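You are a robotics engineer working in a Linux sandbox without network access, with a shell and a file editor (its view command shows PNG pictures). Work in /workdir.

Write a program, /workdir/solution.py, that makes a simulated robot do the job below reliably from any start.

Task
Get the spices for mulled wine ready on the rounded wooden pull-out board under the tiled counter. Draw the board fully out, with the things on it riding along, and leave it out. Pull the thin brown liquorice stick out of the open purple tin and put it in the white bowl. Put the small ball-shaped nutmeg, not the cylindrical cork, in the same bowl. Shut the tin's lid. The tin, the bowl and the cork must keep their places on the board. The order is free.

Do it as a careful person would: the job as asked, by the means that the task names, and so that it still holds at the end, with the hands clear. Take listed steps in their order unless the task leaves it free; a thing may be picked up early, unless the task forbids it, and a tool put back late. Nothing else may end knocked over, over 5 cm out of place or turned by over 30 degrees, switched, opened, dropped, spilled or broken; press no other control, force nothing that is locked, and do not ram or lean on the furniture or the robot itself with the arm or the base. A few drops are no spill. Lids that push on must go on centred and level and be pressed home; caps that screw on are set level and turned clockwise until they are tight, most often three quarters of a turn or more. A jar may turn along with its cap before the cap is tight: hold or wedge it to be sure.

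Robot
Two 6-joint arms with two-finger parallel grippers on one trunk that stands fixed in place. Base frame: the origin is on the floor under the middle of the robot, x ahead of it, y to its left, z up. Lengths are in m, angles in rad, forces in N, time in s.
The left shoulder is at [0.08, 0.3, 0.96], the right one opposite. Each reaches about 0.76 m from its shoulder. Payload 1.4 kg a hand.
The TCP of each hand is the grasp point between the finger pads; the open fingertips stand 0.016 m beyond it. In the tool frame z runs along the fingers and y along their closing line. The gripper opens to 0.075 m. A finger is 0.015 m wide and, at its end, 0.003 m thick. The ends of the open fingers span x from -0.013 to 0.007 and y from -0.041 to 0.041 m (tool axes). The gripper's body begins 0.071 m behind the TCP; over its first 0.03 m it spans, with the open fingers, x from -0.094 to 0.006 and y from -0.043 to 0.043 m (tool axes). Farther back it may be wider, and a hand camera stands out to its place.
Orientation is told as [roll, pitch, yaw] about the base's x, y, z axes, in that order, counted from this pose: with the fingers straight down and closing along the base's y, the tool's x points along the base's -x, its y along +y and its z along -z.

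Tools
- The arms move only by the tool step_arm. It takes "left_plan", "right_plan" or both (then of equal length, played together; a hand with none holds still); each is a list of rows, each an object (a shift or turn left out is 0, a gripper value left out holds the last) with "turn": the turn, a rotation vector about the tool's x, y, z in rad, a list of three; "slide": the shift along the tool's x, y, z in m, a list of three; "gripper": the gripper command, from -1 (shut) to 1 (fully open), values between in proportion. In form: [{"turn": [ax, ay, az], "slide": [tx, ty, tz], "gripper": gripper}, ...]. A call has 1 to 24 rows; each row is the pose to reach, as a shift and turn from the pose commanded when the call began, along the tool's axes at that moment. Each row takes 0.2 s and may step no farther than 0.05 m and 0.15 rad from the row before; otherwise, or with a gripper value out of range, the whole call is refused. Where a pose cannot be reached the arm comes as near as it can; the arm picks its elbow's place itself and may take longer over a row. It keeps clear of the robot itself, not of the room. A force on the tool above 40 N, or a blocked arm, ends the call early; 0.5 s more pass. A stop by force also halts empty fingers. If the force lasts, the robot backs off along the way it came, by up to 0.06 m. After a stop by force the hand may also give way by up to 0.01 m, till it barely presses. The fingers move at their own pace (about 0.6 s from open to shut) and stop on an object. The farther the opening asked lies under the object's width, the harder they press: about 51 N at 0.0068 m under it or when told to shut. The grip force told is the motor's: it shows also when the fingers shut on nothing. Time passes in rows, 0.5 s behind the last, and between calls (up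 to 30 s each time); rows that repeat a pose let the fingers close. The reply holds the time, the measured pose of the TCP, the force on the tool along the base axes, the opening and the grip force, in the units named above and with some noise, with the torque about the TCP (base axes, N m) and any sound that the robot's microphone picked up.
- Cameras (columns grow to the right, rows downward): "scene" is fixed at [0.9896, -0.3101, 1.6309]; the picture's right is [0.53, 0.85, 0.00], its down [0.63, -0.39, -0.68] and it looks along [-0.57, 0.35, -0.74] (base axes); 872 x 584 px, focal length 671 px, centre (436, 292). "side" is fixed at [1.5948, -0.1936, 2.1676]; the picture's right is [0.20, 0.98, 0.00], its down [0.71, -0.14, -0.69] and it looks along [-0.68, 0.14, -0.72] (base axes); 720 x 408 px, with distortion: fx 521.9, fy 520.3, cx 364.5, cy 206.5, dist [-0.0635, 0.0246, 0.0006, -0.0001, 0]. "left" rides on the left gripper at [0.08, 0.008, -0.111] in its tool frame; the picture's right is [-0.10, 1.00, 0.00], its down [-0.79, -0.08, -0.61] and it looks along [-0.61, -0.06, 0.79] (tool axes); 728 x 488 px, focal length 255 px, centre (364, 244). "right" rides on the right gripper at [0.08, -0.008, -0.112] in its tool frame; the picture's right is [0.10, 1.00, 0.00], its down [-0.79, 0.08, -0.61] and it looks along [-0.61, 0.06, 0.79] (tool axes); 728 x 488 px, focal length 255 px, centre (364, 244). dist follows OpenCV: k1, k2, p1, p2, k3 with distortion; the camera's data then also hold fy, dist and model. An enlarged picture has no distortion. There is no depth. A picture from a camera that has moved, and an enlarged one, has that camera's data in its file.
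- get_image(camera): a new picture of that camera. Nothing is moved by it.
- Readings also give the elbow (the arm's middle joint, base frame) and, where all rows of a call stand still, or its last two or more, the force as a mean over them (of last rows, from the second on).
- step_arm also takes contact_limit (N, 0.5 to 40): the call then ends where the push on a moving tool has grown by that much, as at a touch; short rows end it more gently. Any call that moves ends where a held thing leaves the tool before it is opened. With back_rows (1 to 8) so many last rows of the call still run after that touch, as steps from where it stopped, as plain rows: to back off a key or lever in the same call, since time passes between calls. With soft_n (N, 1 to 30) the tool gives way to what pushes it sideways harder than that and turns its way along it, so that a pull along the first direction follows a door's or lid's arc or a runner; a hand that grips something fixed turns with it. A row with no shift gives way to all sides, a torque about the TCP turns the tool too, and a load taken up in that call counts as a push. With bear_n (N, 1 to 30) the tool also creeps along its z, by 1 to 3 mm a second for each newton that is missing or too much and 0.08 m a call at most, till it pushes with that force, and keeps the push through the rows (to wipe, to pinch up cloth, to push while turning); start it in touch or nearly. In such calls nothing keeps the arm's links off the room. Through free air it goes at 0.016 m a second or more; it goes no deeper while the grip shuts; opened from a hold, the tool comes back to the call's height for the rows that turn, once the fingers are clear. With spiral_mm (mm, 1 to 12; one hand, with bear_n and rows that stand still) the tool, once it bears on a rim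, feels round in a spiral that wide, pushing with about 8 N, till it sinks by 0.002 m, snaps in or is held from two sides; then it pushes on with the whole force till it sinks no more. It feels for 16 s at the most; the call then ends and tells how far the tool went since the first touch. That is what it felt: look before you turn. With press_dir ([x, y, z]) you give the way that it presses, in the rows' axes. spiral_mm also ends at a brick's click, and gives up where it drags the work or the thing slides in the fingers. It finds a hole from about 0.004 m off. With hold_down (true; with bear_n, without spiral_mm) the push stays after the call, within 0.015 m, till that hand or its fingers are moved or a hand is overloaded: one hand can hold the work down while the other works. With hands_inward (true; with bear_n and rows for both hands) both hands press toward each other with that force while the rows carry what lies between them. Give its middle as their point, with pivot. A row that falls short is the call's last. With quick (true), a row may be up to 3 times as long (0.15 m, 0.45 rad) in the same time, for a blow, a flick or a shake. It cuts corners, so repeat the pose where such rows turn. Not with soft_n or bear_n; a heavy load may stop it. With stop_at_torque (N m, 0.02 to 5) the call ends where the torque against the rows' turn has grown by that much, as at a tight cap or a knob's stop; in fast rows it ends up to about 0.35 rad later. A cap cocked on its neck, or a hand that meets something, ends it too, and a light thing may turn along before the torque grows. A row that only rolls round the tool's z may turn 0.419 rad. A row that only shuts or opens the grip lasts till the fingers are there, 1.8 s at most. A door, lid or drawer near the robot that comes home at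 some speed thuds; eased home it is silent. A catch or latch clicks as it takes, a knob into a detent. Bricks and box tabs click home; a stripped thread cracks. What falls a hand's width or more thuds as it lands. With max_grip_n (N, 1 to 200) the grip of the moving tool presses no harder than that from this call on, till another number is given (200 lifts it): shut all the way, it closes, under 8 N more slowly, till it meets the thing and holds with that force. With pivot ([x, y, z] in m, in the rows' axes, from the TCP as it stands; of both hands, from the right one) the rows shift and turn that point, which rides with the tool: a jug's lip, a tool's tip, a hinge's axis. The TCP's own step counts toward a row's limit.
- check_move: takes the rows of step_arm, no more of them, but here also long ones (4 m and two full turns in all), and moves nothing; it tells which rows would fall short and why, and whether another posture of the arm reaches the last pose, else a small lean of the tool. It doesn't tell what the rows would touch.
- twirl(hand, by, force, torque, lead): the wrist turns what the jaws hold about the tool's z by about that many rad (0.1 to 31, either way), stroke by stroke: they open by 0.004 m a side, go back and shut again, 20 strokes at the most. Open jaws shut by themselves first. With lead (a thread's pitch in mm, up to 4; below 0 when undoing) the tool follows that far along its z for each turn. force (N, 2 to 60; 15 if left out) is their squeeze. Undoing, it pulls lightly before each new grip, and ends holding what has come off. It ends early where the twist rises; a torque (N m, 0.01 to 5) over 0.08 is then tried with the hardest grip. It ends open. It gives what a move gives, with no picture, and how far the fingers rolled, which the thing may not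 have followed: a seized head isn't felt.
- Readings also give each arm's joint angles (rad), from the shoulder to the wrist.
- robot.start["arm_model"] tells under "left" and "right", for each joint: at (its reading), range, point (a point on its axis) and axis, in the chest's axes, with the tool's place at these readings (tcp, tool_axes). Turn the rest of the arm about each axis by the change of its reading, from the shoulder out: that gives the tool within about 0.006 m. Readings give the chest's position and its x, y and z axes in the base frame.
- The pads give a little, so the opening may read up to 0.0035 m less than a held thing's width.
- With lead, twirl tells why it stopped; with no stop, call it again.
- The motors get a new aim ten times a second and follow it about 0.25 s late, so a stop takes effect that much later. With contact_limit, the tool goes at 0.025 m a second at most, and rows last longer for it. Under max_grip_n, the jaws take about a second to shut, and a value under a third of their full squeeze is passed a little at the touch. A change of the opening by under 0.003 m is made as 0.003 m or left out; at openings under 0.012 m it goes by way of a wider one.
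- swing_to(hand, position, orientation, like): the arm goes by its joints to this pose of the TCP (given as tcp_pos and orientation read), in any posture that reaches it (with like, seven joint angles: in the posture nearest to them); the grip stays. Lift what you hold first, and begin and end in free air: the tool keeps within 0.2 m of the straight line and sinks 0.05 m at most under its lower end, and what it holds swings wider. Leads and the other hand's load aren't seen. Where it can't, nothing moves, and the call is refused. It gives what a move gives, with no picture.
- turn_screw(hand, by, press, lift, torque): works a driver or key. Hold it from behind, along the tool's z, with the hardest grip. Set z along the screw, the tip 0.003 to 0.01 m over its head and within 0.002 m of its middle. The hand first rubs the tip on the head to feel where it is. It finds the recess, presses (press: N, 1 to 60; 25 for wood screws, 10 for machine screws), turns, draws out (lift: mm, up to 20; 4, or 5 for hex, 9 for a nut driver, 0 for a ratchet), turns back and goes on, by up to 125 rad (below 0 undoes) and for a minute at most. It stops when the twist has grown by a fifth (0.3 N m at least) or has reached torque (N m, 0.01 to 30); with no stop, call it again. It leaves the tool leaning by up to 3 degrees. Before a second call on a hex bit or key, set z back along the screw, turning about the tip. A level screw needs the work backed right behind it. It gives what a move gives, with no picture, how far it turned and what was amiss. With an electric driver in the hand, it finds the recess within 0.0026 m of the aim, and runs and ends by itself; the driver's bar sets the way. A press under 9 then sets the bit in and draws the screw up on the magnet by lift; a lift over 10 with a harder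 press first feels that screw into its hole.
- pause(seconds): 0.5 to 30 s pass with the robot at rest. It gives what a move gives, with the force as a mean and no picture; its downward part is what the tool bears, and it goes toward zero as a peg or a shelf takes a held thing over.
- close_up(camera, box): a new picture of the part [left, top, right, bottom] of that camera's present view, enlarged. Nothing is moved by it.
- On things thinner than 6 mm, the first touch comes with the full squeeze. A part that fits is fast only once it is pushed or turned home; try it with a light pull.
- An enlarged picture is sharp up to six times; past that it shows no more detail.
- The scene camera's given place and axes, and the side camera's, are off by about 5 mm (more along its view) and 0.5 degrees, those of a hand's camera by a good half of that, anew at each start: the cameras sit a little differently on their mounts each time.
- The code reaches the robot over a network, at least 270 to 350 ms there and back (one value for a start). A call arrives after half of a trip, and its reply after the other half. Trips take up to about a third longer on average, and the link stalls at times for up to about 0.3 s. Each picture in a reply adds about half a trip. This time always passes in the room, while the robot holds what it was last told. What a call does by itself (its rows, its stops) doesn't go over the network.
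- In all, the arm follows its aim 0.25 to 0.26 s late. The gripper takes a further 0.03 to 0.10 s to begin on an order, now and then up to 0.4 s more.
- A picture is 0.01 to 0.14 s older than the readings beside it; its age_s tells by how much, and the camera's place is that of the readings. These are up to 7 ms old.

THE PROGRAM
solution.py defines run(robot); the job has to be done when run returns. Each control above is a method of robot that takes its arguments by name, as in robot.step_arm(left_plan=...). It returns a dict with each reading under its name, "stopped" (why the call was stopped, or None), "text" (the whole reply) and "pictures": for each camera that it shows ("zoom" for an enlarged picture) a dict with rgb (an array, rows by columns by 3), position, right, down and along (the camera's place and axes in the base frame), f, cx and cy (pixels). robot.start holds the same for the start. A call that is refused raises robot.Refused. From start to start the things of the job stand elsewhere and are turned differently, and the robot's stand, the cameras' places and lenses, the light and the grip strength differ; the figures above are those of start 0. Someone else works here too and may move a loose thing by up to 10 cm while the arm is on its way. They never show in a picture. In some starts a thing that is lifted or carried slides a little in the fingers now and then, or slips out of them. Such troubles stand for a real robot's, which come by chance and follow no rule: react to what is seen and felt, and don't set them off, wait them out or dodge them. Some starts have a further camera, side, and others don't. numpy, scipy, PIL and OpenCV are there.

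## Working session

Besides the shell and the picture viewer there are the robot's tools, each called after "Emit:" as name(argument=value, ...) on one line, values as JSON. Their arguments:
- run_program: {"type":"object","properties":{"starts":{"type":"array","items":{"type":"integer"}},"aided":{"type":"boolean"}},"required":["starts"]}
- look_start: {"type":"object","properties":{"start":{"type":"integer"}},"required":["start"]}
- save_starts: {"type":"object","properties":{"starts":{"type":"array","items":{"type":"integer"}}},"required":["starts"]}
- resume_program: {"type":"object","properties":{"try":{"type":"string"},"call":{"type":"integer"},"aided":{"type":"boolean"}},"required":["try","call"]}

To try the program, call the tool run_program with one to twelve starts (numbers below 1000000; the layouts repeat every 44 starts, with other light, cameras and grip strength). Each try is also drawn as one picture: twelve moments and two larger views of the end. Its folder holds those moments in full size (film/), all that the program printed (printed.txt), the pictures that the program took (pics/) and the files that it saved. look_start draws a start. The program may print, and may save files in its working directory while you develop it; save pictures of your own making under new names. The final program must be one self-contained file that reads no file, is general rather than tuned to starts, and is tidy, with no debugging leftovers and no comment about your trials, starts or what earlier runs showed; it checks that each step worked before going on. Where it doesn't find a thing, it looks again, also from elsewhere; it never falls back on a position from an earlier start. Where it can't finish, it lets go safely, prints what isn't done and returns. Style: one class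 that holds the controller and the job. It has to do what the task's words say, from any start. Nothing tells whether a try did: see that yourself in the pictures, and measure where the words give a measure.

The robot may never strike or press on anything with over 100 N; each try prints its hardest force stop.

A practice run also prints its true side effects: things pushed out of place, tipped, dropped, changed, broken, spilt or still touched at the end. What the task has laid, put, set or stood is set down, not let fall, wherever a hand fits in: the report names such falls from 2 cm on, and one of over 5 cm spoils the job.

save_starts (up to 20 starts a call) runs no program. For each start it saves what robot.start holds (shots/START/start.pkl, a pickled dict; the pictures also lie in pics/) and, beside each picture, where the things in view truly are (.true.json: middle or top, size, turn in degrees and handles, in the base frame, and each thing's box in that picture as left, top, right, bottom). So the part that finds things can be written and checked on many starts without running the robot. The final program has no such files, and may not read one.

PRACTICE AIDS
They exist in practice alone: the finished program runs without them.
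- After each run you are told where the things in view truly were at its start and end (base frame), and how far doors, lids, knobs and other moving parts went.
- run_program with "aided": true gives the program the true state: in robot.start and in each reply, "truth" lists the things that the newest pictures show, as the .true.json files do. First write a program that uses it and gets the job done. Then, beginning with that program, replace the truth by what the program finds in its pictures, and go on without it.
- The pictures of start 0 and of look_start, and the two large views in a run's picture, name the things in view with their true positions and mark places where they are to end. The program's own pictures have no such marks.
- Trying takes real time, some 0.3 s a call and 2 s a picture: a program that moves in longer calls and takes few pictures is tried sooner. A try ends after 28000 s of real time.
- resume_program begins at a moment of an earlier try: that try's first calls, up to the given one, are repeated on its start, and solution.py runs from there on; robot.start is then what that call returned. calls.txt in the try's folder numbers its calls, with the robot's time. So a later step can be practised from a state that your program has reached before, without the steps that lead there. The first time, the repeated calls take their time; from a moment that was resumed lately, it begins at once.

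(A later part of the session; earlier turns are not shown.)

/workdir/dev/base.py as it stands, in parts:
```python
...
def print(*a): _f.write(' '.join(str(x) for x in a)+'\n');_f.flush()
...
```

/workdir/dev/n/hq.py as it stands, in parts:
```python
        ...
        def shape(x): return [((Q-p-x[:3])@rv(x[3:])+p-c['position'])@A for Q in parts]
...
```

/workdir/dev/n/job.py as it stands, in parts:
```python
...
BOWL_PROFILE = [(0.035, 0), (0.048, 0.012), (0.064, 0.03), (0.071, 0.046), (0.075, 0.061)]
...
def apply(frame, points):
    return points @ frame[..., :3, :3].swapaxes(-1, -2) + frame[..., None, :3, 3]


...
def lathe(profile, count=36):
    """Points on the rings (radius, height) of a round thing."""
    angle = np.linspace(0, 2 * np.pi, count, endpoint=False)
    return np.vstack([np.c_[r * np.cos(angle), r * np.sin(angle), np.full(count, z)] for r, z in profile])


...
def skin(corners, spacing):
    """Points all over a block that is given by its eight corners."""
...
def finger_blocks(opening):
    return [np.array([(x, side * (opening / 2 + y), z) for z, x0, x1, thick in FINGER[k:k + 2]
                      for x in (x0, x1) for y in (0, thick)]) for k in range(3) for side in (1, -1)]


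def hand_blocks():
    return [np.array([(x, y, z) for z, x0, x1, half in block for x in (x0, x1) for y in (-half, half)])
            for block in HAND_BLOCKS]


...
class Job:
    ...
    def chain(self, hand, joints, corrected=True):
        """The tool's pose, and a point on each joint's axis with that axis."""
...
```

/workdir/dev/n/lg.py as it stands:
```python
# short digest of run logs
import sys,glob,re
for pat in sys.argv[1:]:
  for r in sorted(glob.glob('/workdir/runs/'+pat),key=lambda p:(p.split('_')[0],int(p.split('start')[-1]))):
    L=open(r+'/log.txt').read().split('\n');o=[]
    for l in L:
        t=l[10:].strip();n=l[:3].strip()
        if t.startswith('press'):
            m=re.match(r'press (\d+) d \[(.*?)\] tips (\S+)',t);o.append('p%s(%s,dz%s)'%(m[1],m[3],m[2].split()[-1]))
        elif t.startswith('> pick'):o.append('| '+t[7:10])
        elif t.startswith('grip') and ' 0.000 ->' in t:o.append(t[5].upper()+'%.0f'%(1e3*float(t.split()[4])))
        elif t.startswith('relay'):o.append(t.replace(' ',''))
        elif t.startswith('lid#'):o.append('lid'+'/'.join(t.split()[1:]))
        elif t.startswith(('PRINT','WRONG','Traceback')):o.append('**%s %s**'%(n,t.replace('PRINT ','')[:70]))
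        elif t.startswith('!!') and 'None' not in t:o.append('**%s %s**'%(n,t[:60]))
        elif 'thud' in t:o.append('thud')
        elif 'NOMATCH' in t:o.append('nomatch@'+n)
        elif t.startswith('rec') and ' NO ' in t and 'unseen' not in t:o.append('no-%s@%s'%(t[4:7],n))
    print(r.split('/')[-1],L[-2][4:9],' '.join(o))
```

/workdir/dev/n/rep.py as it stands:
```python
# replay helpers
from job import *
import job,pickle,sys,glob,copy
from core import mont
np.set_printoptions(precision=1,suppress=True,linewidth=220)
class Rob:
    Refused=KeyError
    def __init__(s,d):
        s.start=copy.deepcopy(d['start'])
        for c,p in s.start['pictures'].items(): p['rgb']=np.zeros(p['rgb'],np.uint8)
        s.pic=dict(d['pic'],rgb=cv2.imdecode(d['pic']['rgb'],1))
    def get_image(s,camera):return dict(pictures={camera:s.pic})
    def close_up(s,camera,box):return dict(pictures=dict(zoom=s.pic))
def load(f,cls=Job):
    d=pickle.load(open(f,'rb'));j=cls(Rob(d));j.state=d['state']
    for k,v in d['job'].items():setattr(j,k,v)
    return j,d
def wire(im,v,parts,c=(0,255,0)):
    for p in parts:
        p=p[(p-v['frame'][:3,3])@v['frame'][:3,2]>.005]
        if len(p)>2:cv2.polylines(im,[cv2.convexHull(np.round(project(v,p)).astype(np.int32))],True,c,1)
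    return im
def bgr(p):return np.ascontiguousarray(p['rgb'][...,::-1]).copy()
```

Emit:
run_program(starts=[106,68,111,112,113,114,116,117,118,119,152,150], aided=true)

```text
start 106: the program ran to its end; ended at 333 s after 190 calls; force stops 0; side effects: none; picture: runs/052_start106/film.png
truly, at the start (base frame, m): pull-out board middle [0.905, 0.038, 0.786], slid to 0.05 (shut 0.0, open 0.2); liquorice root middle [0.712, 0.005, 0.809], turned -45.0 degrees; soup bowl middle [0.771, -0.221, 0.83], turned 158.0 degrees; nutmeg middle [0.642, -0.038, 0.809], turned -29.0 degrees; sweet tin lid middle [0.661, -0.046, 0.918], turned to 110.0 degrees (shut 0.0, open 110.0); spark button middle [0.297, 0.7, 0.916], slid to -0.0 (shut 0.0, open 0.004); sweet tin middle [0.716, 0.008, 0.832], turned 135.0 degrees; fridge door middle [0.339, 0.474, 0.481], turned to 0.0 degrees (shut 0.0, open 100.0)
truly, at the end (base frame, m): pull-out board middle [0.799, -0.068, 0.786], slid to 0.1999 (shut 0.0, open 0.2); liquorice root middle [0.657, -0.314, 0.818], turned -3.0 degrees; soup bowl middle [0.665, -0.327, 0.83], turned 158.0 degrees; nutmeg middle [0.669, -0.333, 0.813], turned -73.0 degrees; sweet tin lid middle [0.608, -0.095, 0.868], turned to -0.0 degrees (shut 0.0, open 110.0); spark button middle [0.297, 0.7, 0.916], slid to -0.0 (shut 0.0, open 0.004); small burner knob middle [0.365, 0.768, 0.917], turned to 0.0 degrees (shut 0.0, open 160.0); big burner knob middle [0.414, 0.817, 0.917], turned to 0.0 degrees (shut 0.0, open 160.0)
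truly, parts that move: pull-out board slides from 0 (shut) to 200 (open) mm: 50 at the start, 50 to 200 on the way, 199.9 at the end; sweet tin lid turns from 0 (shut) to 110 (open) degrees: 110 at the start, -0 to 110 on the way, -0 at the end; spark button slides from 0 (shut) to 4 (open) mm: -0 at the start, -0 to -0 on the way, -0 at the end; fridge door turns from 0 (shut) to 100 (open) degrees: 0 at the start, 0 to 0 on the way, 0 at the end; small burner knob turns from 0 (shut) to 160 (open) degrees: 0 at the start, 0 to 0 on the way, 0 at the end; big burner knob turns from 0 (shut) to 160 (open) degrees: 0 at the start, 0 to 0 on the way, 0 at the end
Done.

start 68: the program ran to its end; ended at 389 s after 213 calls; force stops 0; side effects: none; picture: runs/052_start68/film.png
truly, at the start (base frame, m): pull-out board middle [0.834, 0.179, 0.786], slid to 0.05 (shut 0.0, open 0.2); liquorice root middle [0.59, 0.139, 0.809], turned -45.0 degrees; soup bowl middle [0.658, -0.054, 0.83], turned 37.0 degrees; nutmeg middle [0.534, 0.082, 0.809], turned -97.0 degrees; sweet tin lid middle [0.538, 0.087, 0.918], turned to 110.0 degrees (shut 0.0, open 110.0); sweet tin middle [0.593, 0.142, 0.832], turned 135.0 degrees
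truly, at the end (base frame, m): pull-out board middle [0.728, 0.073, 0.786], slid to 0.1999 (shut 0.0, open 0.2); liquorice root middle [0.544, -0.151, 0.818], turned -164.0 degrees; soup bowl middle [0.552, -0.16, 0.83], turned 37.0 degrees; nutmeg middle [0.552, -0.169, 0.813], turned -104.0 degrees; sweet tin lid middle [0.488, 0.037, 0.868], turned to -0.0 degrees (shut 0.0, open 110.0); spark button middle [0.226, 0.841, 0.916], slid to -0.0 (shut 0.0, open 0.004)
truly, parts that move: pull-out board slides from 0 (shut) to 200 (open) mm: 50 at the start, 50 to 200 on the way, 199.9 at the end; sweet tin lid turns from 0 (shut) to 110 (open) degrees: 110 at the start, -0 to 110 on the way, -0 at the end; spark button slides from 0 (shut) to 4 (open) mm: -0 at the start, -0 to -0 on the way, -0 at the end
Done.

start 111: the program ran to its end; ended at 316 s after 179 calls; force stops 0; side effects: none; picture: runs/052_start111/film.png
truly, at the start (base frame, m): pull-out board middle [0.905, 0.179, 0.786], slid to 0.05 (shut 0.0, open 0.2); liquorice root middle [0.728, 0.071, 0.809], turned -45.0 degrees; soup bowl middle [0.767, -0.088, 0.83], turned -45.0 degrees; nutmeg middle [0.641, 0.001, 0.809], turned 83.0 degrees; sweet tin lid middle [0.676, 0.02, 0.918], turned to 110.0 degrees (shut 0.0, open 110.0); sweet tin middle [0.731, 0.075, 0.832], turned 135.0 degrees
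truly, at the end (base frame, m): pull-out board middle [0.799, 0.073, 0.786], slid to 0.2 (shut 0.0, open 0.2); liquorice root middle [0.655, -0.193, 0.816], turned -37.0 degrees; soup bowl middle [0.66, -0.194, 0.83], turned -45.0 degrees; nutmeg middle [0.679, -0.178, 0.813], turned 77.0 degrees; sweet tin lid middle [0.625, -0.03, 0.868], turned to -0.0 degrees (shut 0.0, open 110.0); spark button middle [0.297, 0.841, 0.916], slid to -0.0 (shut 0.0, open 0.004)
truly, parts that move: pull-out board slides from 0 (shut) to 200 (open) mm: 50 at the start, 50 to 200 on the way, 200 at the end; sweet tin lid turns from 0 (shut) to 110 (open) degrees: 110 at the start, -0 to 110 on the way, -0 at the end; spark button slides from 0 (shut) to 4 (open) mm: -0 at the start, -0 to -0 on the way, -0 at the end
Done.

start 112: the program ran to its end; ended at 410 s after 225 calls; force stops 0; side effects: none; picture: runs/052_start112/film.png
truly, at the start (base frame, m): pull-out board middle [0.834, 0.179, 0.786], slid to 0.05 (shut 0.0, open 0.2); liquorice root middle [0.59, 0.139, 0.809], turned -45.0 degrees; soup bowl middle [0.658, -0.054, 0.83], turned 37.0 degrees; nutmeg middle [0.534, 0.082, 0.809], turned -97.0 degrees; sweet tin lid middle [0.538, 0.087, 0.918], turned to 110.0 degrees (shut 0.0, open 110.0); sweet tin middle [0.593, 0.142, 0.832], turned 135.0 degrees
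truly, at the end (base frame, m): pull-out board middle [0.728, 0.073, 0.786], slid to 0.1999 (shut 0.0, open 0.2); liquorice root middle [0.542, -0.15, 0.819], turned -163.0 degrees; soup bowl middle [0.552, -0.16, 0.83], turned 37.0 degrees; nutmeg middle [0.552, -0.168, 0.813], turned -96.0 degrees; sweet tin lid middle [0.488, 0.037, 0.868], turned to -0.0 degrees (shut 0.0, open 110.0); spark button middle [0.226, 0.841, 0.916], slid to -0.0 (shut 0.0, open 0.004)
truly, parts that move: pull-out board slides from 0 (shut) to 200 (open) mm: 50 at the start, 50 to 200 on the way, 199.9 at the end; sweet tin lid turns from 0 (shut) to 110 (open) degrees: 110 at the start, -0 to 110 on the way, -0 at the end; spark button slides from 0 (shut) to 4 (open) mm: -0 at the start, -0 to -0 on the way, -0 at the end
the left hand doesn't hold the stick
Done.

start 113: the program ran to its end; ended at 385 s after 209 calls; force stops 0; side effects: none; picture: runs/052_start113/film.png
truly, at the start (base frame, m): pull-out board middle [0.869, 0.215, 0.786], slid to 0.05 (shut 0.0, open 0.2); liquorice root middle [0.6, 0.199, 0.809], turned -45.0 degrees; soup bowl middle [0.659, 0.007, 0.83], turned -52.0 degrees; nutmeg middle [0.557, 0.113, 0.809], turned 119.0 degrees; sweet tin lid middle [0.548, 0.148, 0.918], turned to 110.0 degrees (shut 0.0, open 110.0); sweet tin middle [0.603, 0.203, 0.832], turned 135.0 degrees
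truly, at the end (base frame, m): pull-out board middle [0.763, 0.109, 0.786], slid to 0.1999 (shut 0.0, open 0.2); liquorice root middle [0.567, -0.095, 0.82], turned -60.0 degrees; soup bowl middle [0.553, -0.099, 0.83], turned -52.0 degrees; nutmeg middle [0.554, -0.099, 0.813], turned 104.0 degrees; sweet tin lid middle [0.504, 0.1, 0.868], turned to -0.0 degrees (shut 0.0, open 110.0); sweet tin middle [0.504, 0.1, 0.832], turned 135.0 degrees
truly, parts that move: pull-out board slides from 0 (shut) to 200 (open) mm: 50 at the start, 50 to 200 on the way, 199.9 at the end; sweet tin lid turns from 0 (shut) to 110 (open) degrees: 110 at the start, -0 to 110 on the way, -0 at the end
Done.

start 114: the program ran to its end; ended at 351 s after 196 calls; force stops 0; side effects: none; picture: runs/052_start114/film.png
truly, at the start (base frame, m): pull-out board middle [0.869, 0.215, 0.786], slid to 0.05 (shut 0.0, open 0.2); liquorice root middle [0.681, 0.118, 0.809], turned -45.0 degrees; soup bowl middle [0.72, -0.041, 0.83], turned -45.0 degrees; nutmeg middle [0.591, 0.064, 0.809], turned -132.0 degrees; sweet tin lid middle [0.63, 0.067, 0.918], turned to 110.0 degrees (shut 0.0, open 110.0); sweet tin middle [0.684, 0.122, 0.832], turned 135.0 degrees
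truly, at the end (base frame, m): pull-out board middle [0.763, 0.109, 0.786], slid to 0.1999 (shut 0.0, open 0.2); liquorice root middle [0.614, -0.153, 0.818], turned -147.0 degrees; soup bowl middle [0.615, -0.146, 0.83], turned -45.0 degrees; nutmeg middle [0.622, -0.13, 0.813], turned -134.0 degrees; sweet tin lid middle [0.581, 0.016, 0.868], turned to -0.0 degrees (shut 0.0, open 110.0)
truly, parts that move: pull-out board slides from 0 (shut) to 200 (open) mm: 50 at the start, 50 to 200 on the way, 199.9 at the end; sweet tin lid turns from 0 (shut) to 110 (open) degrees: 110 at the start, -0 to 110 on the way, -0 at the end
Done.

start 116: the program ran to its end; ended at 256 s after 147 calls; force stops 0; side effects: none; picture: runs/052_start116/film.png
truly, at the start (base frame, m): pull-out board middle [0.799, 0.215, 0.786], slid to 0.05 (shut 0.0, open 0.2); liquorice root middle [0.54, 0.188, 0.809], turned -45.0 degrees; soup bowl middle [0.579, 0.029, 0.83], turned -45.0 degrees; nutmeg middle [0.485, 0.136, 0.809], turned 132.0 degrees; sweet tin lid middle [0.489, 0.137, 0.918], turned to 110.0 degrees (shut 0.0, open 110.0); sweet tin middle [0.544, 0.192, 0.832], turned 135.0 degrees; cork middle [0.735, 0.029, 0.821], turned -45.0 degrees
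truly, at the end (base frame, m): pull-out board middle [0.693, 0.109, 0.786], slid to 0.2 (shut 0.0, open 0.2); liquorice root middle [0.464, -0.092, 0.82], turned 0.0 degrees; soup bowl middle [0.473, -0.078, 0.83], turned -45.0 degrees; nutmeg middle [0.49, -0.067, 0.813], turned 41.0 degrees; sweet tin lid middle [0.442, 0.087, 0.868], turned to -0.0 degrees (shut 0.0, open 110.0); sweet tin middle [0.442, 0.087, 0.832], turned 135.0 degrees; spark button middle [0.191, 0.877, 0.916], slid to -0.0 (shut 0.0, open 0.004)
truly, parts that move: pull-out board slides from 0 (shut) to 200 (open) mm: 50 at the start, 50 to 200 on the way, 200 at the end; sweet tin lid turns from 0 (shut) to 110 (open) degrees: 110 at the start, -0 to 110 on the way, -0 at the end; spark button slides from 0 (shut) to 4 (open) mm: -0 at the start, -0 to -0 on the way, -0 at the end
Done.

start 117: the program ran to its end; ended at 342 s after 195 calls; force stops 0; side effects: none; picture: runs/052_start117/film.png
truly, at the start (base frame, m): pull-out board middle [0.834, 0.179, 0.786], slid to 0.05 (shut 0.0, open 0.2); liquorice root middle [0.677, 0.052, 0.809], turned -45.0 degrees; soup bowl middle [0.716, -0.107, 0.83], turned -45.0 degrees; nutmeg middle [0.502, 0.068, 0.809], turned 62.0 degrees; sweet tin lid middle [0.625, 0.0, 0.918], turned to 110.0 degrees (shut 0.0, open 110.0); sweet tin middle [0.68, 0.055, 0.832], turned 135.0 degrees
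truly, at the end (base frame, m): pull-out board middle [0.728, 0.073, 0.786], slid to 0.1999 (shut 0.0, open 0.2); liquorice root middle [0.61, -0.202, 0.819], turned -28.0 degrees; soup bowl middle [0.608, -0.215, 0.83], turned -45.0 degrees; nutmeg middle [0.605, -0.217, 0.813], turned 22.0 degrees; sweet tin lid middle [0.579, -0.052, 0.868], turned to -0.0 degrees (shut 0.0, open 110.0); spark button middle [0.226, 0.841, 0.916], slid to -0.0 (shut 0.0, open 0.004)
truly, parts that move: pull-out board slides from 0 (shut) to 200 (open) mm: 50 at the start, 50 to 200 on the way, 199.9 at the end; sweet tin lid turns from 0 (shut) to 110 (open) degrees: 110 at the start, -0 to 110 on the way, -0 at the end; spark button slides from 0 (shut) to 4 (open) mm: -0 at the start, -0 to -0 on the way, -0 at the end
Done.

start 118: the program ran to its end; ended at 394 s after 212 calls; force stops 0; side effects: none; picture: runs/052_start118/film.png
truly, at the start (base frame, m): pull-out board middle [0.869, 0.215, 0.786], slid to 0.05 (shut 0.0, open 0.2); liquorice root middle [0.599, 0.2, 0.809], turned -45.0 degrees; soup bowl middle [0.669, 0.014, 0.83], turned -55.0 degrees; nutmeg middle [0.57, 0.089, 0.809], turned 72.0 degrees; sweet tin lid middle [0.548, 0.149, 0.918], turned to 110.0 degrees (shut 0.0, open 110.0); sweet tin middle [0.602, 0.204, 0.832], turned 135.0 degrees
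truly, at the end (base frame, m): pull-out board middle [0.763, 0.109, 0.786], slid to 0.1999 (shut 0.0, open 0.2); liquorice root middle [0.563, -0.094, 0.817], turned -126.0 degrees; soup bowl middle [0.563, -0.092, 0.83], turned -55.0 degrees; nutmeg middle [0.58, -0.11, 0.813], turned 12.0 degrees; sweet tin lid middle [0.499, 0.1, 0.868], turned to -0.0 degrees (shut 0.0, open 110.0); sweet tin middle [0.499, 0.099, 0.832], turned 135.0 degrees; spark button middle [0.262, 0.877, 0.916], slid to -0.0 (shut 0.0, open 0.004)
truly, parts that move: pull-out board slides from 0 (shut) to 200 (open) mm: 50 at the start, 50 to 200 on the way, 199.9 at the end; sweet tin lid turns from 0 (shut) to 110 (open) degrees: 110 at the start, -0 to 110 on the way, -0 at the end; spark button slides from 0 (shut) to 4 (open) mm: -0 at the start, -0 to -0 on the way, -0 at the end
Done.

start 119: the program ran to its end; ended at 322 s after 182 calls; force stops 0; side effects: none; picture: runs/052_start119/film.png
truly, at the start (base frame, m): pull-out board middle [0.905, 0.179, 0.786], slid to 0.05 (shut 0.0, open 0.2); liquorice root middle [0.741, 0.058, 0.809], turned -45.0 degrees; soup bowl middle [0.78, -0.101, 0.83], turned -45.0 degrees; nutmeg middle [0.564, 0.101, 0.809], turned -149.0 degrees; sweet tin lid middle [0.69, 0.007, 0.918], turned to 110.0 degrees (shut 0.0, open 110.0); sweet tin middle [0.745, 0.062, 0.832], turned 135.0 degrees
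truly, at the end (base frame, m): pull-out board middle [0.799, 0.073, 0.786], slid to 0.1999 (shut 0.0, open 0.2); liquorice root middle [0.668, -0.207, 0.816], turned -28.0 degrees; soup bowl middle [0.674, -0.207, 0.83], turned -45.0 degrees; nutmeg middle [0.686, -0.198, 0.813], turned -144.0 degrees; sweet tin lid middle [0.639, -0.044, 0.868], turned to -0.0 degrees (shut 0.0, open 110.0); spark button middle [0.297, 0.841, 0.916], slid to -0.0 (shut 0.0, open 0.004)
truly, parts that move: pull-out board slides from 0 (shut) to 200 (open) mm: 50 at the start, 50 to 200 on the way, 199.9 at the end; sweet tin lid turns from 0 (shut) to 110 (open) degrees: 110 at the start, -0 to 110 on the way, -0 at the end; spark button slides from 0 (shut) to 4 (open) mm: -0 at the start, -0 to -0 on the way, -0 at the end
Done.

start 152: the program ran to its end; ended at 307 s after 178 calls; force stops 0; side effects: none; picture: runs/052_start152/film.png
truly, at the start (base frame, m): pull-out board middle [0.799, 0.215, 0.786], slid to 0.05 (shut 0.0, open 0.2); liquorice root middle [0.601, 0.177, 0.809], turned -45.0 degrees; soup bowl middle [0.699, -0.058, 0.83], turned 131.0 degrees; nutmeg middle [0.512, 0.099, 0.809], turned 54.0 degrees; sweet tin lid middle [0.55, 0.125, 0.918], turned to 110.0 degrees (shut 0.0, open 110.0); sweet tin middle [0.605, 0.18, 0.832], turned 135.0 degrees
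truly, at the end (base frame, m): pull-out board middle [0.693, 0.109, 0.786], slid to 0.1999 (shut 0.0, open 0.2); liquorice root middle [0.594, -0.174, 0.816], turned -134.0 degrees; soup bowl middle [0.593, -0.164, 0.83], turned 131.0 degrees; nutmeg middle [0.585, -0.163, 0.813], turned 36.0 degrees; sweet tin lid middle [0.504, 0.076, 0.868], turned to -0.0 degrees (shut 0.0, open 110.0); sweet tin middle [0.503, 0.076, 0.832], turned 135.0 degrees
truly, parts that move: pull-out board slides from 0 (shut) to 200 (open) mm: 50 at the start, 50 to 200 on the way, 199.9 at the end; sweet tin lid turns from 0 (shut) to 110 (open) degrees: 110 at the start, -0 to 110 on the way, -0 at the end
Done.

start 150: the program ran to its end; ended at 311 s after 181 calls; force stops 0; side effects: none; picture: runs/052_start150/film.png
truly, at the start (base frame, m): pull-out board middle [0.905, 0.038, 0.786], slid to 0.05 (shut 0.0, open 0.2); liquorice root middle [0.712, 0.005, 0.809], turned -45.0 degrees; soup bowl middle [0.771, -0.221, 0.83], turned 158.0 degrees; nutmeg middle [0.642, -0.038, 0.809], turned -29.0 degrees; sweet tin lid middle [0.661, -0.046, 0.918], turned to 110.0 degrees (shut 0.0, open 110.0); sweet tin middle [0.716, 0.008, 0.832], turned 135.0 degrees; fridge door middle [0.339, 0.474, 0.481], turned to 0.0 degrees (shut 0.0, open 100.0)
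truly, at the end (base frame, m): pull-out board middle [0.799, -0.068, 0.786], slid to 0.1999 (shut 0.0, open 0.2); liquorice root middle [0.672, -0.341, 0.821], turned 0.0 degrees; soup bowl middle [0.665, -0.327, 0.83], turned 158.0 degrees; nutmeg middle [0.661, -0.324, 0.813], turned -89.0 degrees; sweet tin lid middle [0.613, -0.095, 0.868], turned to -0.0 degrees (shut 0.0, open 110.0)
truly, parts that move: pull-out board slides from 0 (shut) to 200 (open) mm: 50 at the start, 50 to 200 on the way, 199.9 at the end; sweet tin lid turns from 0 (shut) to 110 (open) degrees: 110 at the start, -0 to 110 on the way, -0 at the end; fridge door turns from 0 (shut) to 100 (open) degrees: 0 at the start, 0 to 0 on the way, 0 at the end; spark button slides from 0 (shut) to 4 (open) mm: -0 at the start, -0 to -0 on the way, -0 at the end; small burner knob turns from 0 (shut) to 160 (open) degrees: 0 at the start, 0 to 0 on the way, 0 at the end; big burner knob turns from 0 (shut) to 160 (open) degrees: 0 at the start, 0 to 0 on the way, 0 at the end
Done.
```

```bash
cd /workdir/dev/n; python3 lg.py '052_*'; cat mv.py; python3 mv.py '052_*' 2>&1 | tail -20
```

```text
052_start68 381.0 no-nut@5 R28 | sti p2(801.8,dz-6.2) L9 relay4 lid110/110.0 R0 thud p3(872.1,dz-1.5) lid0/-0.0 | nut p2(799.4,dz-6.3) R20 no-sti@135 | sti p2(797.9,dz-7.) L9 relay12 | sti p2(800.5,dz-5.2) R9 lid0/-0.0 **213 Done.**
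052_start106 325.0 no-nut@5 no-nut@6 no-nut@13 R30 | sti p2(805.2,dz-4.7) L9 relay14 lid110/110.0 R0 thud p3(871.1,dz-1.2) lid0/-0.0 | nut p2(798.7,dz-2.3) R24 no-sti@145 no-sti@149 | sti p2(798.4,dz-3.6) R9 no-sti@180 lid0/-0.0 **190 Done.**
052_start111 308.9 R30 | sti nomatch@61 no-sti@61 no-sti@62 p2(811.0,dz-9.9) L9 relay16 lid110/110.0 R0 thud p3(871.5,dz-3.5) lid0/-0.0 | nut p2(798.2,dz-7.1) R23 nomatch@129 no-nut@134 | sti p2(799.2,dz-8.2) R9 lid0/-0.0 **179 Done.**
052_start112 403.8 R28 | sti p2(801.9,dz-7.8) L9 relay3 lid110/110.0 R0 thud p3(869.3,dz-2.7) lid0/-0.0 | nut p2(796.9,dz-6.) R20 no-sti@137 | sti p2(797.8,dz-13.3) L0 **154 the left hand doesn't hold the stick** | sti p2(796.2,dz-10.1) L9 relay12 | sti p2(798.7,dz-7.4) R9 lid0/-0.0 **225 Done.**
052_start113 378.3 R29 | sti p2(801.3,dz-16.8) L9 relay-2 lid110/109.8 R0 p3(872.7,dz-2.3) lid0/-0.0 | nut p2(803.3,dz-2.3) R23 no-sti@128 | sti p2(798.4,dz-8.4) L9 relay7 | sti p2(801.6,dz-9.2) R9 lid0/-0.0 **209 Done.**
052_start114 344.9 R35 R5 | sti p2(803.5,dz-8.9) L9 relay16 lid110/110.0 R0 thud p3(871.7,dz-3.) lid0/-0.0 | nut p2(798.3,dz-5.3) R19 no-sti@158 | sti p2(799.1,dz-7.5) R9 lid0/-0.0 **196 Done.**
052_start116 250.1 R28 | sti p2(804.0,dz-7.9) L9 lid110/110.0 R0 thud p3(874.6,dz-1.2) lid0/-0.0 | nut p2(798.9,dz-5.6) L23 lid0/-0.0 **147 Done.**
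052_start117 335.6 R33 R5 | sti p2(804.1,dz-13.7) L9 relay20 lid110/110.0 R0 thud p3(871.2,dz-4.5) lid0/-0.0 | nut p2(799.0,dz-6.3) R23 no-sti@154 | sti nomatch@166 p2(801.7,dz-2.7) R9 lid0/-0.0 **195 Done.**
052_start118 387.9 no-nut@5 R31 | sti p2(799.9,dz-11.1) L9 relay-2 lid110/110.0 R0 thud p3(867.9,dz-3.8) lid0/-0.0 no-nut@102 | nut p2(798.1,dz-7.9) L19 nomatch@132 nomatch@133 no-sti@133 | sti p2(796.5,dz-8.4) L9 relay10 | sti p2(801.7,dz-2.4) R9 lid0/-0.0 **212 Done.**
052_start119 314.8 R30 | sti no-sti@62 p2(803.1,dz-13.4) L9 relay16 lid110/110.0 R0 thud p3(874.0,dz-0.5) lid0/-0.0 | nut nomatch@116 p2(802.2,dz-2.5) R19 no-nut@139 | sti nomatch@152 p2(801.2,dz-4.4) R9 no-sti@171 lid0/-0.0 **182 Done.**
052_start150 304.6 R30 | sti no-sti@62 p2(805.5,dz-10.2) L9 relay14 lid110/110.0 R0 thud p3(873.6,dz-0.3) lid0/-0.0 | nut p2(798.9,dz-6.2) R24 no-sti@138 | sti p2(800.1,dz-11.3) R9 lid0/-0.0 **181 Done.**
052_start152 301.4 R34 | sti p2(801.1,dz-7.6) L9 relay20 lid110/110.0 R0 thud p3(870.6,dz-3.) lid0/-0.0 | nut p2(798.0,dz-10.5) R20 no-sti@137 | sti p2(798.1,dz-10.8) R9 lid0/-0.0 **178 Done.**
# true displacements of things between the logged views
import pickle,glob,sys
import numpy as np
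for pat in sys.argv[1:]:
 for r in sorted(glob.glob('/workdir/runs/'+pat)):
  last={};o=[]
  for f in sorted(glob.glob(r+'/v*.pkl')):
    d=pickle.load(open(f,'rb'));T=d['T']
    for n in ('sweet tin','soup bowl','cork','nutmeg','liquorice root'):
        if n in d['fresh'] and 'pull-out board' in T:
            b=T['pull-out board'].get('now',.05);c=np.array(T[n]['centre'][:2])+(b-.05)*np.array([1,1])/2**.5
            if n in last and .004<np.linalg.norm(c-last[n])<.11 and abs(T[n]['centre'][2]-last[n+'z'])<.003 and not(n[0] in 'nl' and T[n]['centre'][2]>.812): o.append('%s %s t%.0f %s'%(f[-7:-4],n[-6:],d['state']['time_s'],((c-last[n])*1e3).round()))
            last[n]=c;last[n+'z']=T[n]['centre'][2]
  print(r[14:],*o,sep=' | ')
052_start106
052_start111
052_start112 | 029 e root t284 [39. 33.]
052_start113 | 012 et tin t128 [7. 3.] | 032 e root t322 [ 9. 55.]
052_start114 | 006 p bowl t67 [59. -3.] | 011 p bowl t123 [-58.   4.]
052_start116 | 012 et tin t122 [4. 2.]
052_start117 | 006 p bowl t64 [50. 12.] | 011 p bowl t115 [-52. -14.] | 016 et tin t162 [ 4. -1.]
052_start118
052_start119
052_start150
052_start152 | 012 et tin t120 [5. 2.]
052_start68
```

```bash
cd /workdir/runs/052_start112; grep -n "PRINT" log.txt; n=$(grep -n "PRINT the left" log.txt | head -1 | cut -d: -f1); sed -n "$((n-22)),$((n+25))p" log.txt | cut -c1-190; echo; cd ../045_start99; n=$(grep -n "PRINT the right" log.txt | head -1 | cut -d: -f1); sed -n "$((n-16)),$((n+16))p" log.txt | cut -c1-190
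```

```text
99:154 274.8  PRINT the left hand doesn't hold the stick
167:225 403.8  PRINT Done.
134 236.7   grip right 0.034 -> 0.0337 F [-1.   0.3  1.7]
135 238.5  > locate nutmeg
136 238.5   look#24 right 175/179 OK d [-0.3 -0.5 -0.6] [-0.1  0.  -0.1] err [ 0.4 -0.1  0.7 -0.2  1.   0. ] [ 7.3  3.5 -0.6]
136 238.5     rec nutmeg bowl nearn:0.57 tin:0.05 bow:0.56 boa:0.07 err [-3. -5.  5.] 
136 238.5  > locate stick
137 238.5   look#25 right 177/180 OK d [-0.2 -0.2 -0.1] [ 0.  -0.  -0.1] err [ 0.4 -0.1  0.7 -0.3  1.   0. ] [ 6.9  3.9 -0.6]
137 238.5     rec stick NO nears:0.00  
140 247.1   look#26 scene 89/101 True dtin [-0.7 -0.4] off [3.  2.7]
140 247.1     rec stick board nears:0.60 tin:0.01 bow:-0.08 boa:0.60 err [ 1. -2.  0.] dyaw -1 
140 247.1  > pick stick
140 247.1   plan right stick board 1 tilt 47
140 247.1   bowlplan right 10
140 247.1   plan left stick board 14 tilt 14
140 247.1   bowlplan left -inf
143 254.5   look#27 left 148/161 OK d [-1.6  2.5 -2.6] [ 0.2  0.6 -0. ] err [ 0.   0.9 -0.6  3.6  1.8 -0.5] [13.3 -0.2 -1.4]
144 256.6   grip left 0.026 -> 0.0262 F [-3.6  1.3 -0.6]
144 256.6   plan left stick board 14 tilt 14
147 262.8   look#28 left 108/111 OK d [ 2.  -0.3  1.3] [-0.  -0.4 -0.3] err [ 0.1  0.7 -0.6  3.4  1.9 -0.7] [14.2  0.5 -1.6]
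147 262.8     rec stick board nears:0.59 tin:0.00 bow:0.00 boa:0.59 err [ 0. -0.  0.] dyaw -0 
153 272.5   press 2 d [ -0.   -0.3 -13.3] tips 797.8 F [ 1.4 -1.2  4.7]
154 274.8   grip left 0.000 -> 0.0000 F [-0.3 -0.4  4.2]
154 274.8   grasp miss [-1.  -2.9  2.4] [ 0.4 -0.5  0.2]
154 274.8  PRINT the left hand doesn't hold the stick
154 274.8  > back_off
155 276.1   grip left 0.020 -> 0.0201 F [-0.1  0.7  4.1]
156 277.9  > locate stick
159 284.4   look#29 scene 89/101 True dtin [0. 0.] off [3.  2.8]
159 284.4     rec stick board tin:0.02 bow:-0.08 boa:0.60 err [ 2. -3.  0.] dyaw -0 
159 284.4  > pick stick
159 284.4   plan right stick board -13 tilt 48
159 284.4   bowlplan right 8
159 284.4   plan left stick board 14 tilt 14
159 284.4   bowlplan left -inf
162 291.6   look#30 left 153/169 OK d [-1.1  0.5 -1.9] [-0.   0.5 -0.2] err [ 0.1  0.7 -0.3  3.5  1.6 -0.7] [14.9  1.  -2. ]
163 293.4   grip left 0.026 -> 0.0260 F [-0.4  0.6  0. ]
163 293.4   plan left stick board 14 tilt 14
166 299.5   look#31 left 41/60 OK d [-0.   0.1 -0. ] [ 0.1  0.  -0.2] err [ 0.2  0.7 -0.4  3.5  1.6 -0.9] [14.9  1.1 -2. ]
166 299.5     rec stick board nears:0.59 tin:0.00 bow:0.00 boa:0.59 err [-2.  2.  0.] dyaw -1 
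171 308.1   press 2 d [ -0.1  -0.9 -10.1] tips 796.2 F [ 0.2 -0.2  4.4]
172 310.1   grip left 0.000 -> 0.0092 F [-0.2 -0.7  4. ]
172 310.1   grasp miss [-0.7 -0.2  4.5] [ 0.2 -0.4  0.1]
174 313.6  > put_down left
174 313.6   bowlplan left -inf
174 313.6   bowlplan right 12
174 313.6   relay 12
178 326.2   travel left gap 41 (ends 59 49) miss [-0.1  0.1  1.3]
179 326.2   look#32 scene 53/60 True dtin [0.5 0.1] off [3.5 2.9]
180 326.2   look#33 left 141/146 OK d [-0.2 -0.8 -0.1] [-0.2 -0.   0.3] err [ 0.2  0.7 -0.4  3.3  1.5 -0.5] [14.7  1.3 -2. ]

 52  76.4     rec stick tin tin:0.49 boa:0.30 err [0. 5. 0.] dyaw -0 
 52  76.4  > pick stick
 52  76.4   plan right stick tin 12 tilt 21
 52  76.4   bowlplan right 14
 52  76.4   plan left stick tin 13 tilt 21
 52  76.4   bowlplan left -inf
 56  86.6   look#11 right 167/242 OK d [ 0.4 -0.1  2.7] [-0.8 -0.6  0.3] err [-0.1  0.3  0.   4.2 -0.  -1.7] [10.3  0.6  1.4]
 57  86.6   look#12 right 172/239 OK d [-0.6 -0.1  0.6] [0.  0.1 0.1] err [-0.1  0.2 -0.   4.4 -0.1 -1.8] [10.3  1.   1.3]
 57  86.6     rec nutmeg NO tin:0.30 boa:0.07  
 58  89.7   grip right 0.026 -> 0.0266 F [-2.9 -1.1 -1.3]
 58  89.7   plan right stick tin 13 tilt 21
 62  97.1   look#13 right 200/232 OK d [ 1.8  5.7 -3.1] [ 0.9 -0.8 -0.1] err [ 0.4  0.9 -0.7  3.4 -0.3 -1.1] [10.5 -1.6  0.8]
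 62  97.1     rec stick tin nears:0.54 tin:0.54 boa:0.30 err [ 5. -1.  0.] dyaw 1 
 69 109.7   press 2 d [ 2.   1.6 -1.1] tips 814.2 F [2.8 3.2 5. ]
 70 112.0   grip right 0.000 -> 0.0000 F [0.6 0.3 2.2]
 70 112.0   grasp miss [ -3.3   6.8 -10.7] [-1.9  0.   0.7]
 70 112.0  PRINT the right hand doesn't hold the stick
 70 112.0  > back_off
 71 113.5   grip right 0.020 -> 0.0202 F [-0.4 -0.2  3. ]
 72 115.5  > locate stick
 75 124.0   travel right gap 25 (ends 25 158) miss [ 0.6 -0.6  1.9]
 76 124.0   look#14 scene 80/114 True dtin [ 0.2 -0. ] off [-2.9  5.2]
 76 124.0     rec stick tin tin:0.48 boa:0.30 err [-0.  4.  0.] dyaw -1 
 76 124.0  > pick stick
 76 124.0   plan right stick tin 12 tilt 21
 76 124.0   bowlplan right 14
 76 124.0   plan left stick tin 13 tilt 21
 76 124.0   bowlplan left -inf
 80 133.3   look#15 right 177/252 OK d [-1.7 -5.  -0. ] [-1.2  0.3 -0. ] err [ 0.4  0.9 -1.1  4.7  0.5 -1.4] [10.6 -1.9 -0.3]
 81 133.3   look#16 right 173/243 OK d [-0.4 -0.3  1.2] [ 0.1  0.1 -0.1] err [ 0.4  0.9 -1.2  4.9  0.4 -1.2] [10.6 -2.2 -0.1]
 81 133.3     rec nutmeg NO tin:0.16 boa:0.11  
 82 135.9   grip right 0.026 -> 0.0259 F [-4.2 -2.4 -1.8]
 82 135.9   plan right stick tin 12 tilt 21
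```

```bash
cd /workdir/runs; for r in 052_start114 052_start117; do echo $r; sed -n 1,40p $r/log.txt | cut -c1-170 | awk '/> pick/{exit} {print}'; ls $r/film; done; cat /workdir/dev/n/s2.py
```

```text
052_start114
  4   5.0  look#2 scene 100/118 True dtin [-3.4  4. ] off [-13.8  -0.5]
  4   5.0  > draw_board
  5   5.0   look#3 scene 86/95 True dtin [ 0.1 -0.2] off [-13.7  -0.6]
  5   5.0     rec cork board boa:0.60  (unseen)
  5   5.0     rec nutmeg board tin:0.27 boa:0.59 nearc:0.42 err [-0.  4.  1.] 
  9  16.2   look#4 right 174/189 OK d [ -8.3  -5.2 -11.7] [-1.4  2.3  2. ] err [ 0.   0.4  0.5  1.8 -1.5 -1.3] [-0.3 -4.1 -0.3]
 11  18.8   look#5 right 123/147 OK d [-0.9 -0.4  1.3] [0.2 0.  0.4] err [-0.   0.2  0.6  1.9 -1.9 -1.4] [-0.2 -4.7 -0.4]
 12  20.9   grip right 0.075 -> 0.0749 F [-7.1 -1.8 -2.9]
 23  38.9   grip right 0.000 -> 0.0346 F [-1.8 -1.1 -0.7]
 41  61.8   pull (np.float64(0.15558006846814876), True) room 0.150 F [ 23.1  12.1 -13.6]
 43  65.0   grip right 0.075 -> 0.0749 F [ 0.4  0.9 -2.1]
 45  67.1   ride#6 [-104.5 -104.4    0. ] [-107.4 -112.6    0. ] 0.2
 45  67.1  > keep_bowl
 49  77.4   look#7 scene 80/98 True dtin [0.1 0.3] off [-12.1   1.3]
 53  84.6   look#8 right 162/172 OK d [ 0.4 -0.5 -0.1] [-0.  0.  0.] err [ 0.   0.2  0.6  1.9 -1.9 -1.4] [ 0.5 -5.4 -0.3]
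 54  86.5   grip right 0.032 -> 0.0319 F [-3.8 -3.7 -4.5]
 56  93.0   travel right gap 21 (ends 59 21) miss [-3.1 -4.5 -0.1]
 58  94.1   look#9 scene 95/126 True dtin [-0.2 -0.1] off [-12.3   1.1]
 59  94.1   look#10 right 128/130 OK d [-2.9  1.5  2.4] [ 0.4 -0.   0.4] err [-0.4 -0.6  1.6  1.6 -2.6 -2. ] [-0.5 -1.  -0. ]
 66 105.7   grip right 0.000 -> 0.0049 F [ 0.3 -0.4  0.8]
 72 114.7   grip right 0.032 -> 0.0319 F [-0.4 -0.7  1.5]
 73 116.6  > keep_bowl
 75 122.7   travel right gap 21 (ends 21 143) miss [ 3.1  1.4 -0.8]
 76 122.7   look#11 scene 95/107 True dtin [-0. -0.] off [-12.3   1.1]
 76 122.7  > locate stick
 77 122.7   look#12 scene 72/73 True dtin [ 1.9 -4.2] off [-10.5  -3.1]
 77 122.7     rec stick tin tin:0.52 boa:0.24 err [-1.  2.  0.] dyaw -0 
00_0s.png
01_25s.png
02_41s.png
03_62s.png
04_77s.png
05_103s.png
06_123s.png
07_158s.png
08_188s.png
09_236s.png
10_284s.png
11_351s.png
052_start117
  4   5.0  look#2 scene 110/113 True dtin [0.3 1.2] off [-9.2  4.7]
  4   5.0  > draw_board
  5   5.0   look#3 scene 63/65 True dtin [-0.4 -0.6] off [-9.6  4.1]
  5   5.0     rec cork board boa:0.60  (unseen)
  5   5.0     rec nutmeg board tin:0.32 boa:0.60 nearc:0.17 err [-1.  1.  1.] 
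  9  15.1   look#4 right 153/156 OK d [-7.6  4.6  1.4] [-0.4 -0.2  1.5] err [ 0.6 -0.3  0.1  0.2 -0.3 -0.9] [-3.4  0.1 -0.1]
 11  17.7   look#5 right 144/148 OK d [0.4 0.7 1. ] [ 0.1 -0.1  0. ] err [ 0.6 -0.4  0.1  0.2 -0.4 -0.9] [-2.8  0.5 -0.3]
 12  19.5   grip right 0.075 -> 0.0751 F [-2.   0.   0.7]
 23  36.9   grip right 0.000 -> 0.0326 F [-2.1 -0.8  0.6]
 41  59.4   pull (np.float64(0.15574976978748928), True) room 0.144 F [15.9 14.6 -4.1]
 43  62.2   grip right 0.075 -> 0.0751 F [0.6 1.6 0.7]
 45  64.2   ride#6 [-106.9 -108.1    0. ] [-107.3 -112.9    0. ] 0.2
 45  64.2  > keep_bowl
 49  73.6   look#7 scene 96/104 True dtin [0.6 1.1] off [-9.8  3.2]
 52  79.5   look#8 right 128/136 OK d [-0.7 -0.6 -0. ] [-0.   0.  -0.3] err [ 0.6 -0.5  0.   0.3 -0.3 -0.6] [-3.4  0.8 -0.7]
 53  81.3   grip right 0.032 -> 0.0318 F [-2.2 -0.2 -2.4]
 55  87.6   travel right gap 22 (ends 61 22) miss [ 2.2 -1.   3.4]
 56  87.6   look#9 scene 115/121 True dtin [ 0.1 -0.3] off [-9.7  2.9]
 57  87.6   look#10 right 124/124 OK d [-3.  -4.9 -0.6] [ 0.1 -0.2 -0.2] err [-0.3  0.  -0.4  0.1 -0.6 -1.3] [-8.6  3.7  0.3]
 64  99.0   grip right 0.000 -> 0.0048 F [-0.1 -0.4  2. ]
 70 107.1   grip right 0.032 -> 0.0318 F [ 3.2  0.1 -0.6]
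 71 108.9  > keep_bowl
 74 114.9   look#11 scene 101/103 True dtin [-0.3  0.2] off [-10.    3.1]
 74 114.9  > locate stick
 75 114.9   look#12 scene 50/60 True dtin [-0.2 -2.7] off [-10.2   0.4]
 75 114.9     rec stick tin tin:0.48 boa:0.12 err [2. 2. 0.] dyaw 0 
00_0s.png
01_18s.png
02_39s.png
03_57s.png
04_85s.png
05_105s.png
06_134s.png
07_160s.png
08_202s.png
09_238s.png
10_298s.png
11_342s.png
from rep import *
ims=[]
for a in sys.argv[2:]:
    r,k=a.split(':');j,d=load('/workdir/runs/%s/v%03d.pkl'%(r,int(k)))
    im=bgr(j.robot.pic)
    v=j.look(d['camera'],d['around'])
    if v is not None:
        wire(im,v,j.parts('tin','bowl'))
        for n,f in j.things.items():
            for p in project(v,apply(f,j.spine(n))):cv2.circle(im,tuple(int(x) for x in p),1,(0,0,255),-1)
    cv2.putText(im,a+' '+d['camera'],(4,24),0,.7,(0,255,255),2);ims.append(im)
c=int(sys.argv[1]);mont(ims,c,min(728,1500//c))
```

View /workdir/runs/052_start114/film.png

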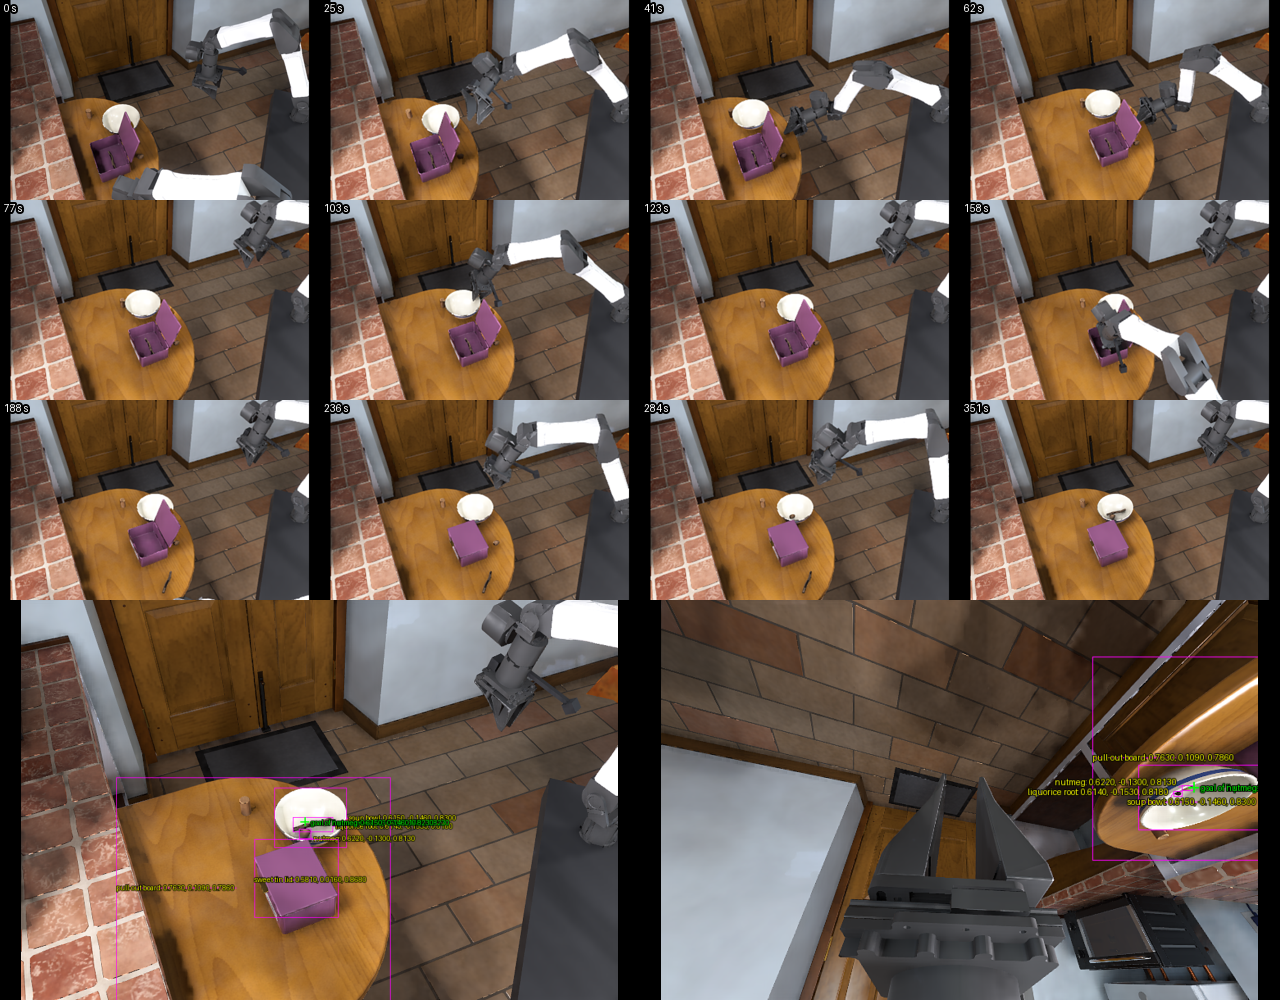

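```bash
cd /workdir/dev/n; cat > gb.py <<'E'
# least distance between the hand (with forearm) and the bowl on each logged path before the board is drawn
from rep import *
for r in sys.argv[1:]:
    j,d=load('/workdir/runs/%s/v005.pkl'%r)
    for f in sorted(glob.glob('/workdir/runs/%s/path*.pkl'%r))[:3]:
        p=pickle.load(open(f,'rb'))
        for k,v in p['job'].items():setattr(j,k,v)
        tool,piv,_=j.chain(p['hand'],np.vstack([p['q0'],p['path']]))
        pts=apply(tool,np.vstack([skin(b,.008) for b in finger_blocks(p['opening'])+hand_blocks()]))
        bowl=apply(j.frames['bowl'],lathe(BOWL_PROFILE,60))
        from scipy.spatial import cKDTree
        T=cKDTree(bowl);g=T.query(pts.reshape(-1,3))[0].reshape(pts.shape[:2]).min(1)
        arm=np.concatenate([piv[:,k,None]+np.linspace(0,1,8)[:,None]*(piv[:,k+1,None]-piv[:,k,None]) for k in(2,3,4)],1)
        a=T.query(arm.reshape(-1,3))[0].min()-.05
        print(r,f[-7:-4],'hand-bowl min %.0f mm (at the end %.0f), arm %.0f'%(g.min()*1e3,g[-1]*1e3,a*1e3))
E
OMP_NUM_THREADS=1 python3 gb.py 052_start114 052_start117 044_start91; sed -n 10,26p /workdir/runs/052_start114/calls.txt | cut -c1-110
python3 - <<'E'
import cv2,numpy as np
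ims=[cv2.imread('/workdir/runs/052_start%s/film/%s.png'%a) for a in [(114,'01_25s'),(114,'02_41s'),(117,'01_18s'),(117,'02_39s')]]
ims=[cv2.resize(i,(700,int(700*i.shape[0]/i.shape[1]))) for i in ims]
h=min(i.shape[0] for i in ims);ims=[i[:h] for i in ims]
cv2.imwrite('/workdir/dev/a.png',np.vstack([np.hstack(ims[:2]),np.hstack(ims[2:])]))
E
```

```text
052_start114 008 hand-bowl min 164 mm (at the end 168), arm 272
052_start114 010 hand-bowl min 138 mm (at the end 138), arm 236
052_start114 015 hand-bowl min 62 mm (at the end 69), arm 140
052_start117 008 hand-bowl min 168 mm (at the end 174), arm 277
052_start117 010 hand-bowl min 140 mm (at the end 140), arm 242
052_start117 015 hand-bowl min 63 mm (at the end 78), arm 142
044_start91 008 hand-bowl min 169 mm (at the end 188), arm 279
044_start91 010 hand-bowl min 103 mm (at the end 103), arm 189
044_start91 016 hand-bowl min 78 mm (at the end 84), arm 145
10 18.8 s step_arm
11 19.2 s get_image
12 20.9 s step_arm
13 24.7 s step_arm
14 26.8 s step_arm
15 28.9 s step_arm
16 30.0 s step_arm
17 31.1 s step_arm
18 32.4 s step_arm
19 33.5 s step_arm
20 34.8 s step_arm
21 36.1 s step_arm
22 37.4 s step_arm
23 38.9 s step_arm
24 40.2 s step_arm
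25 41.4 s step_arm
26 42.7 s step_arm
```

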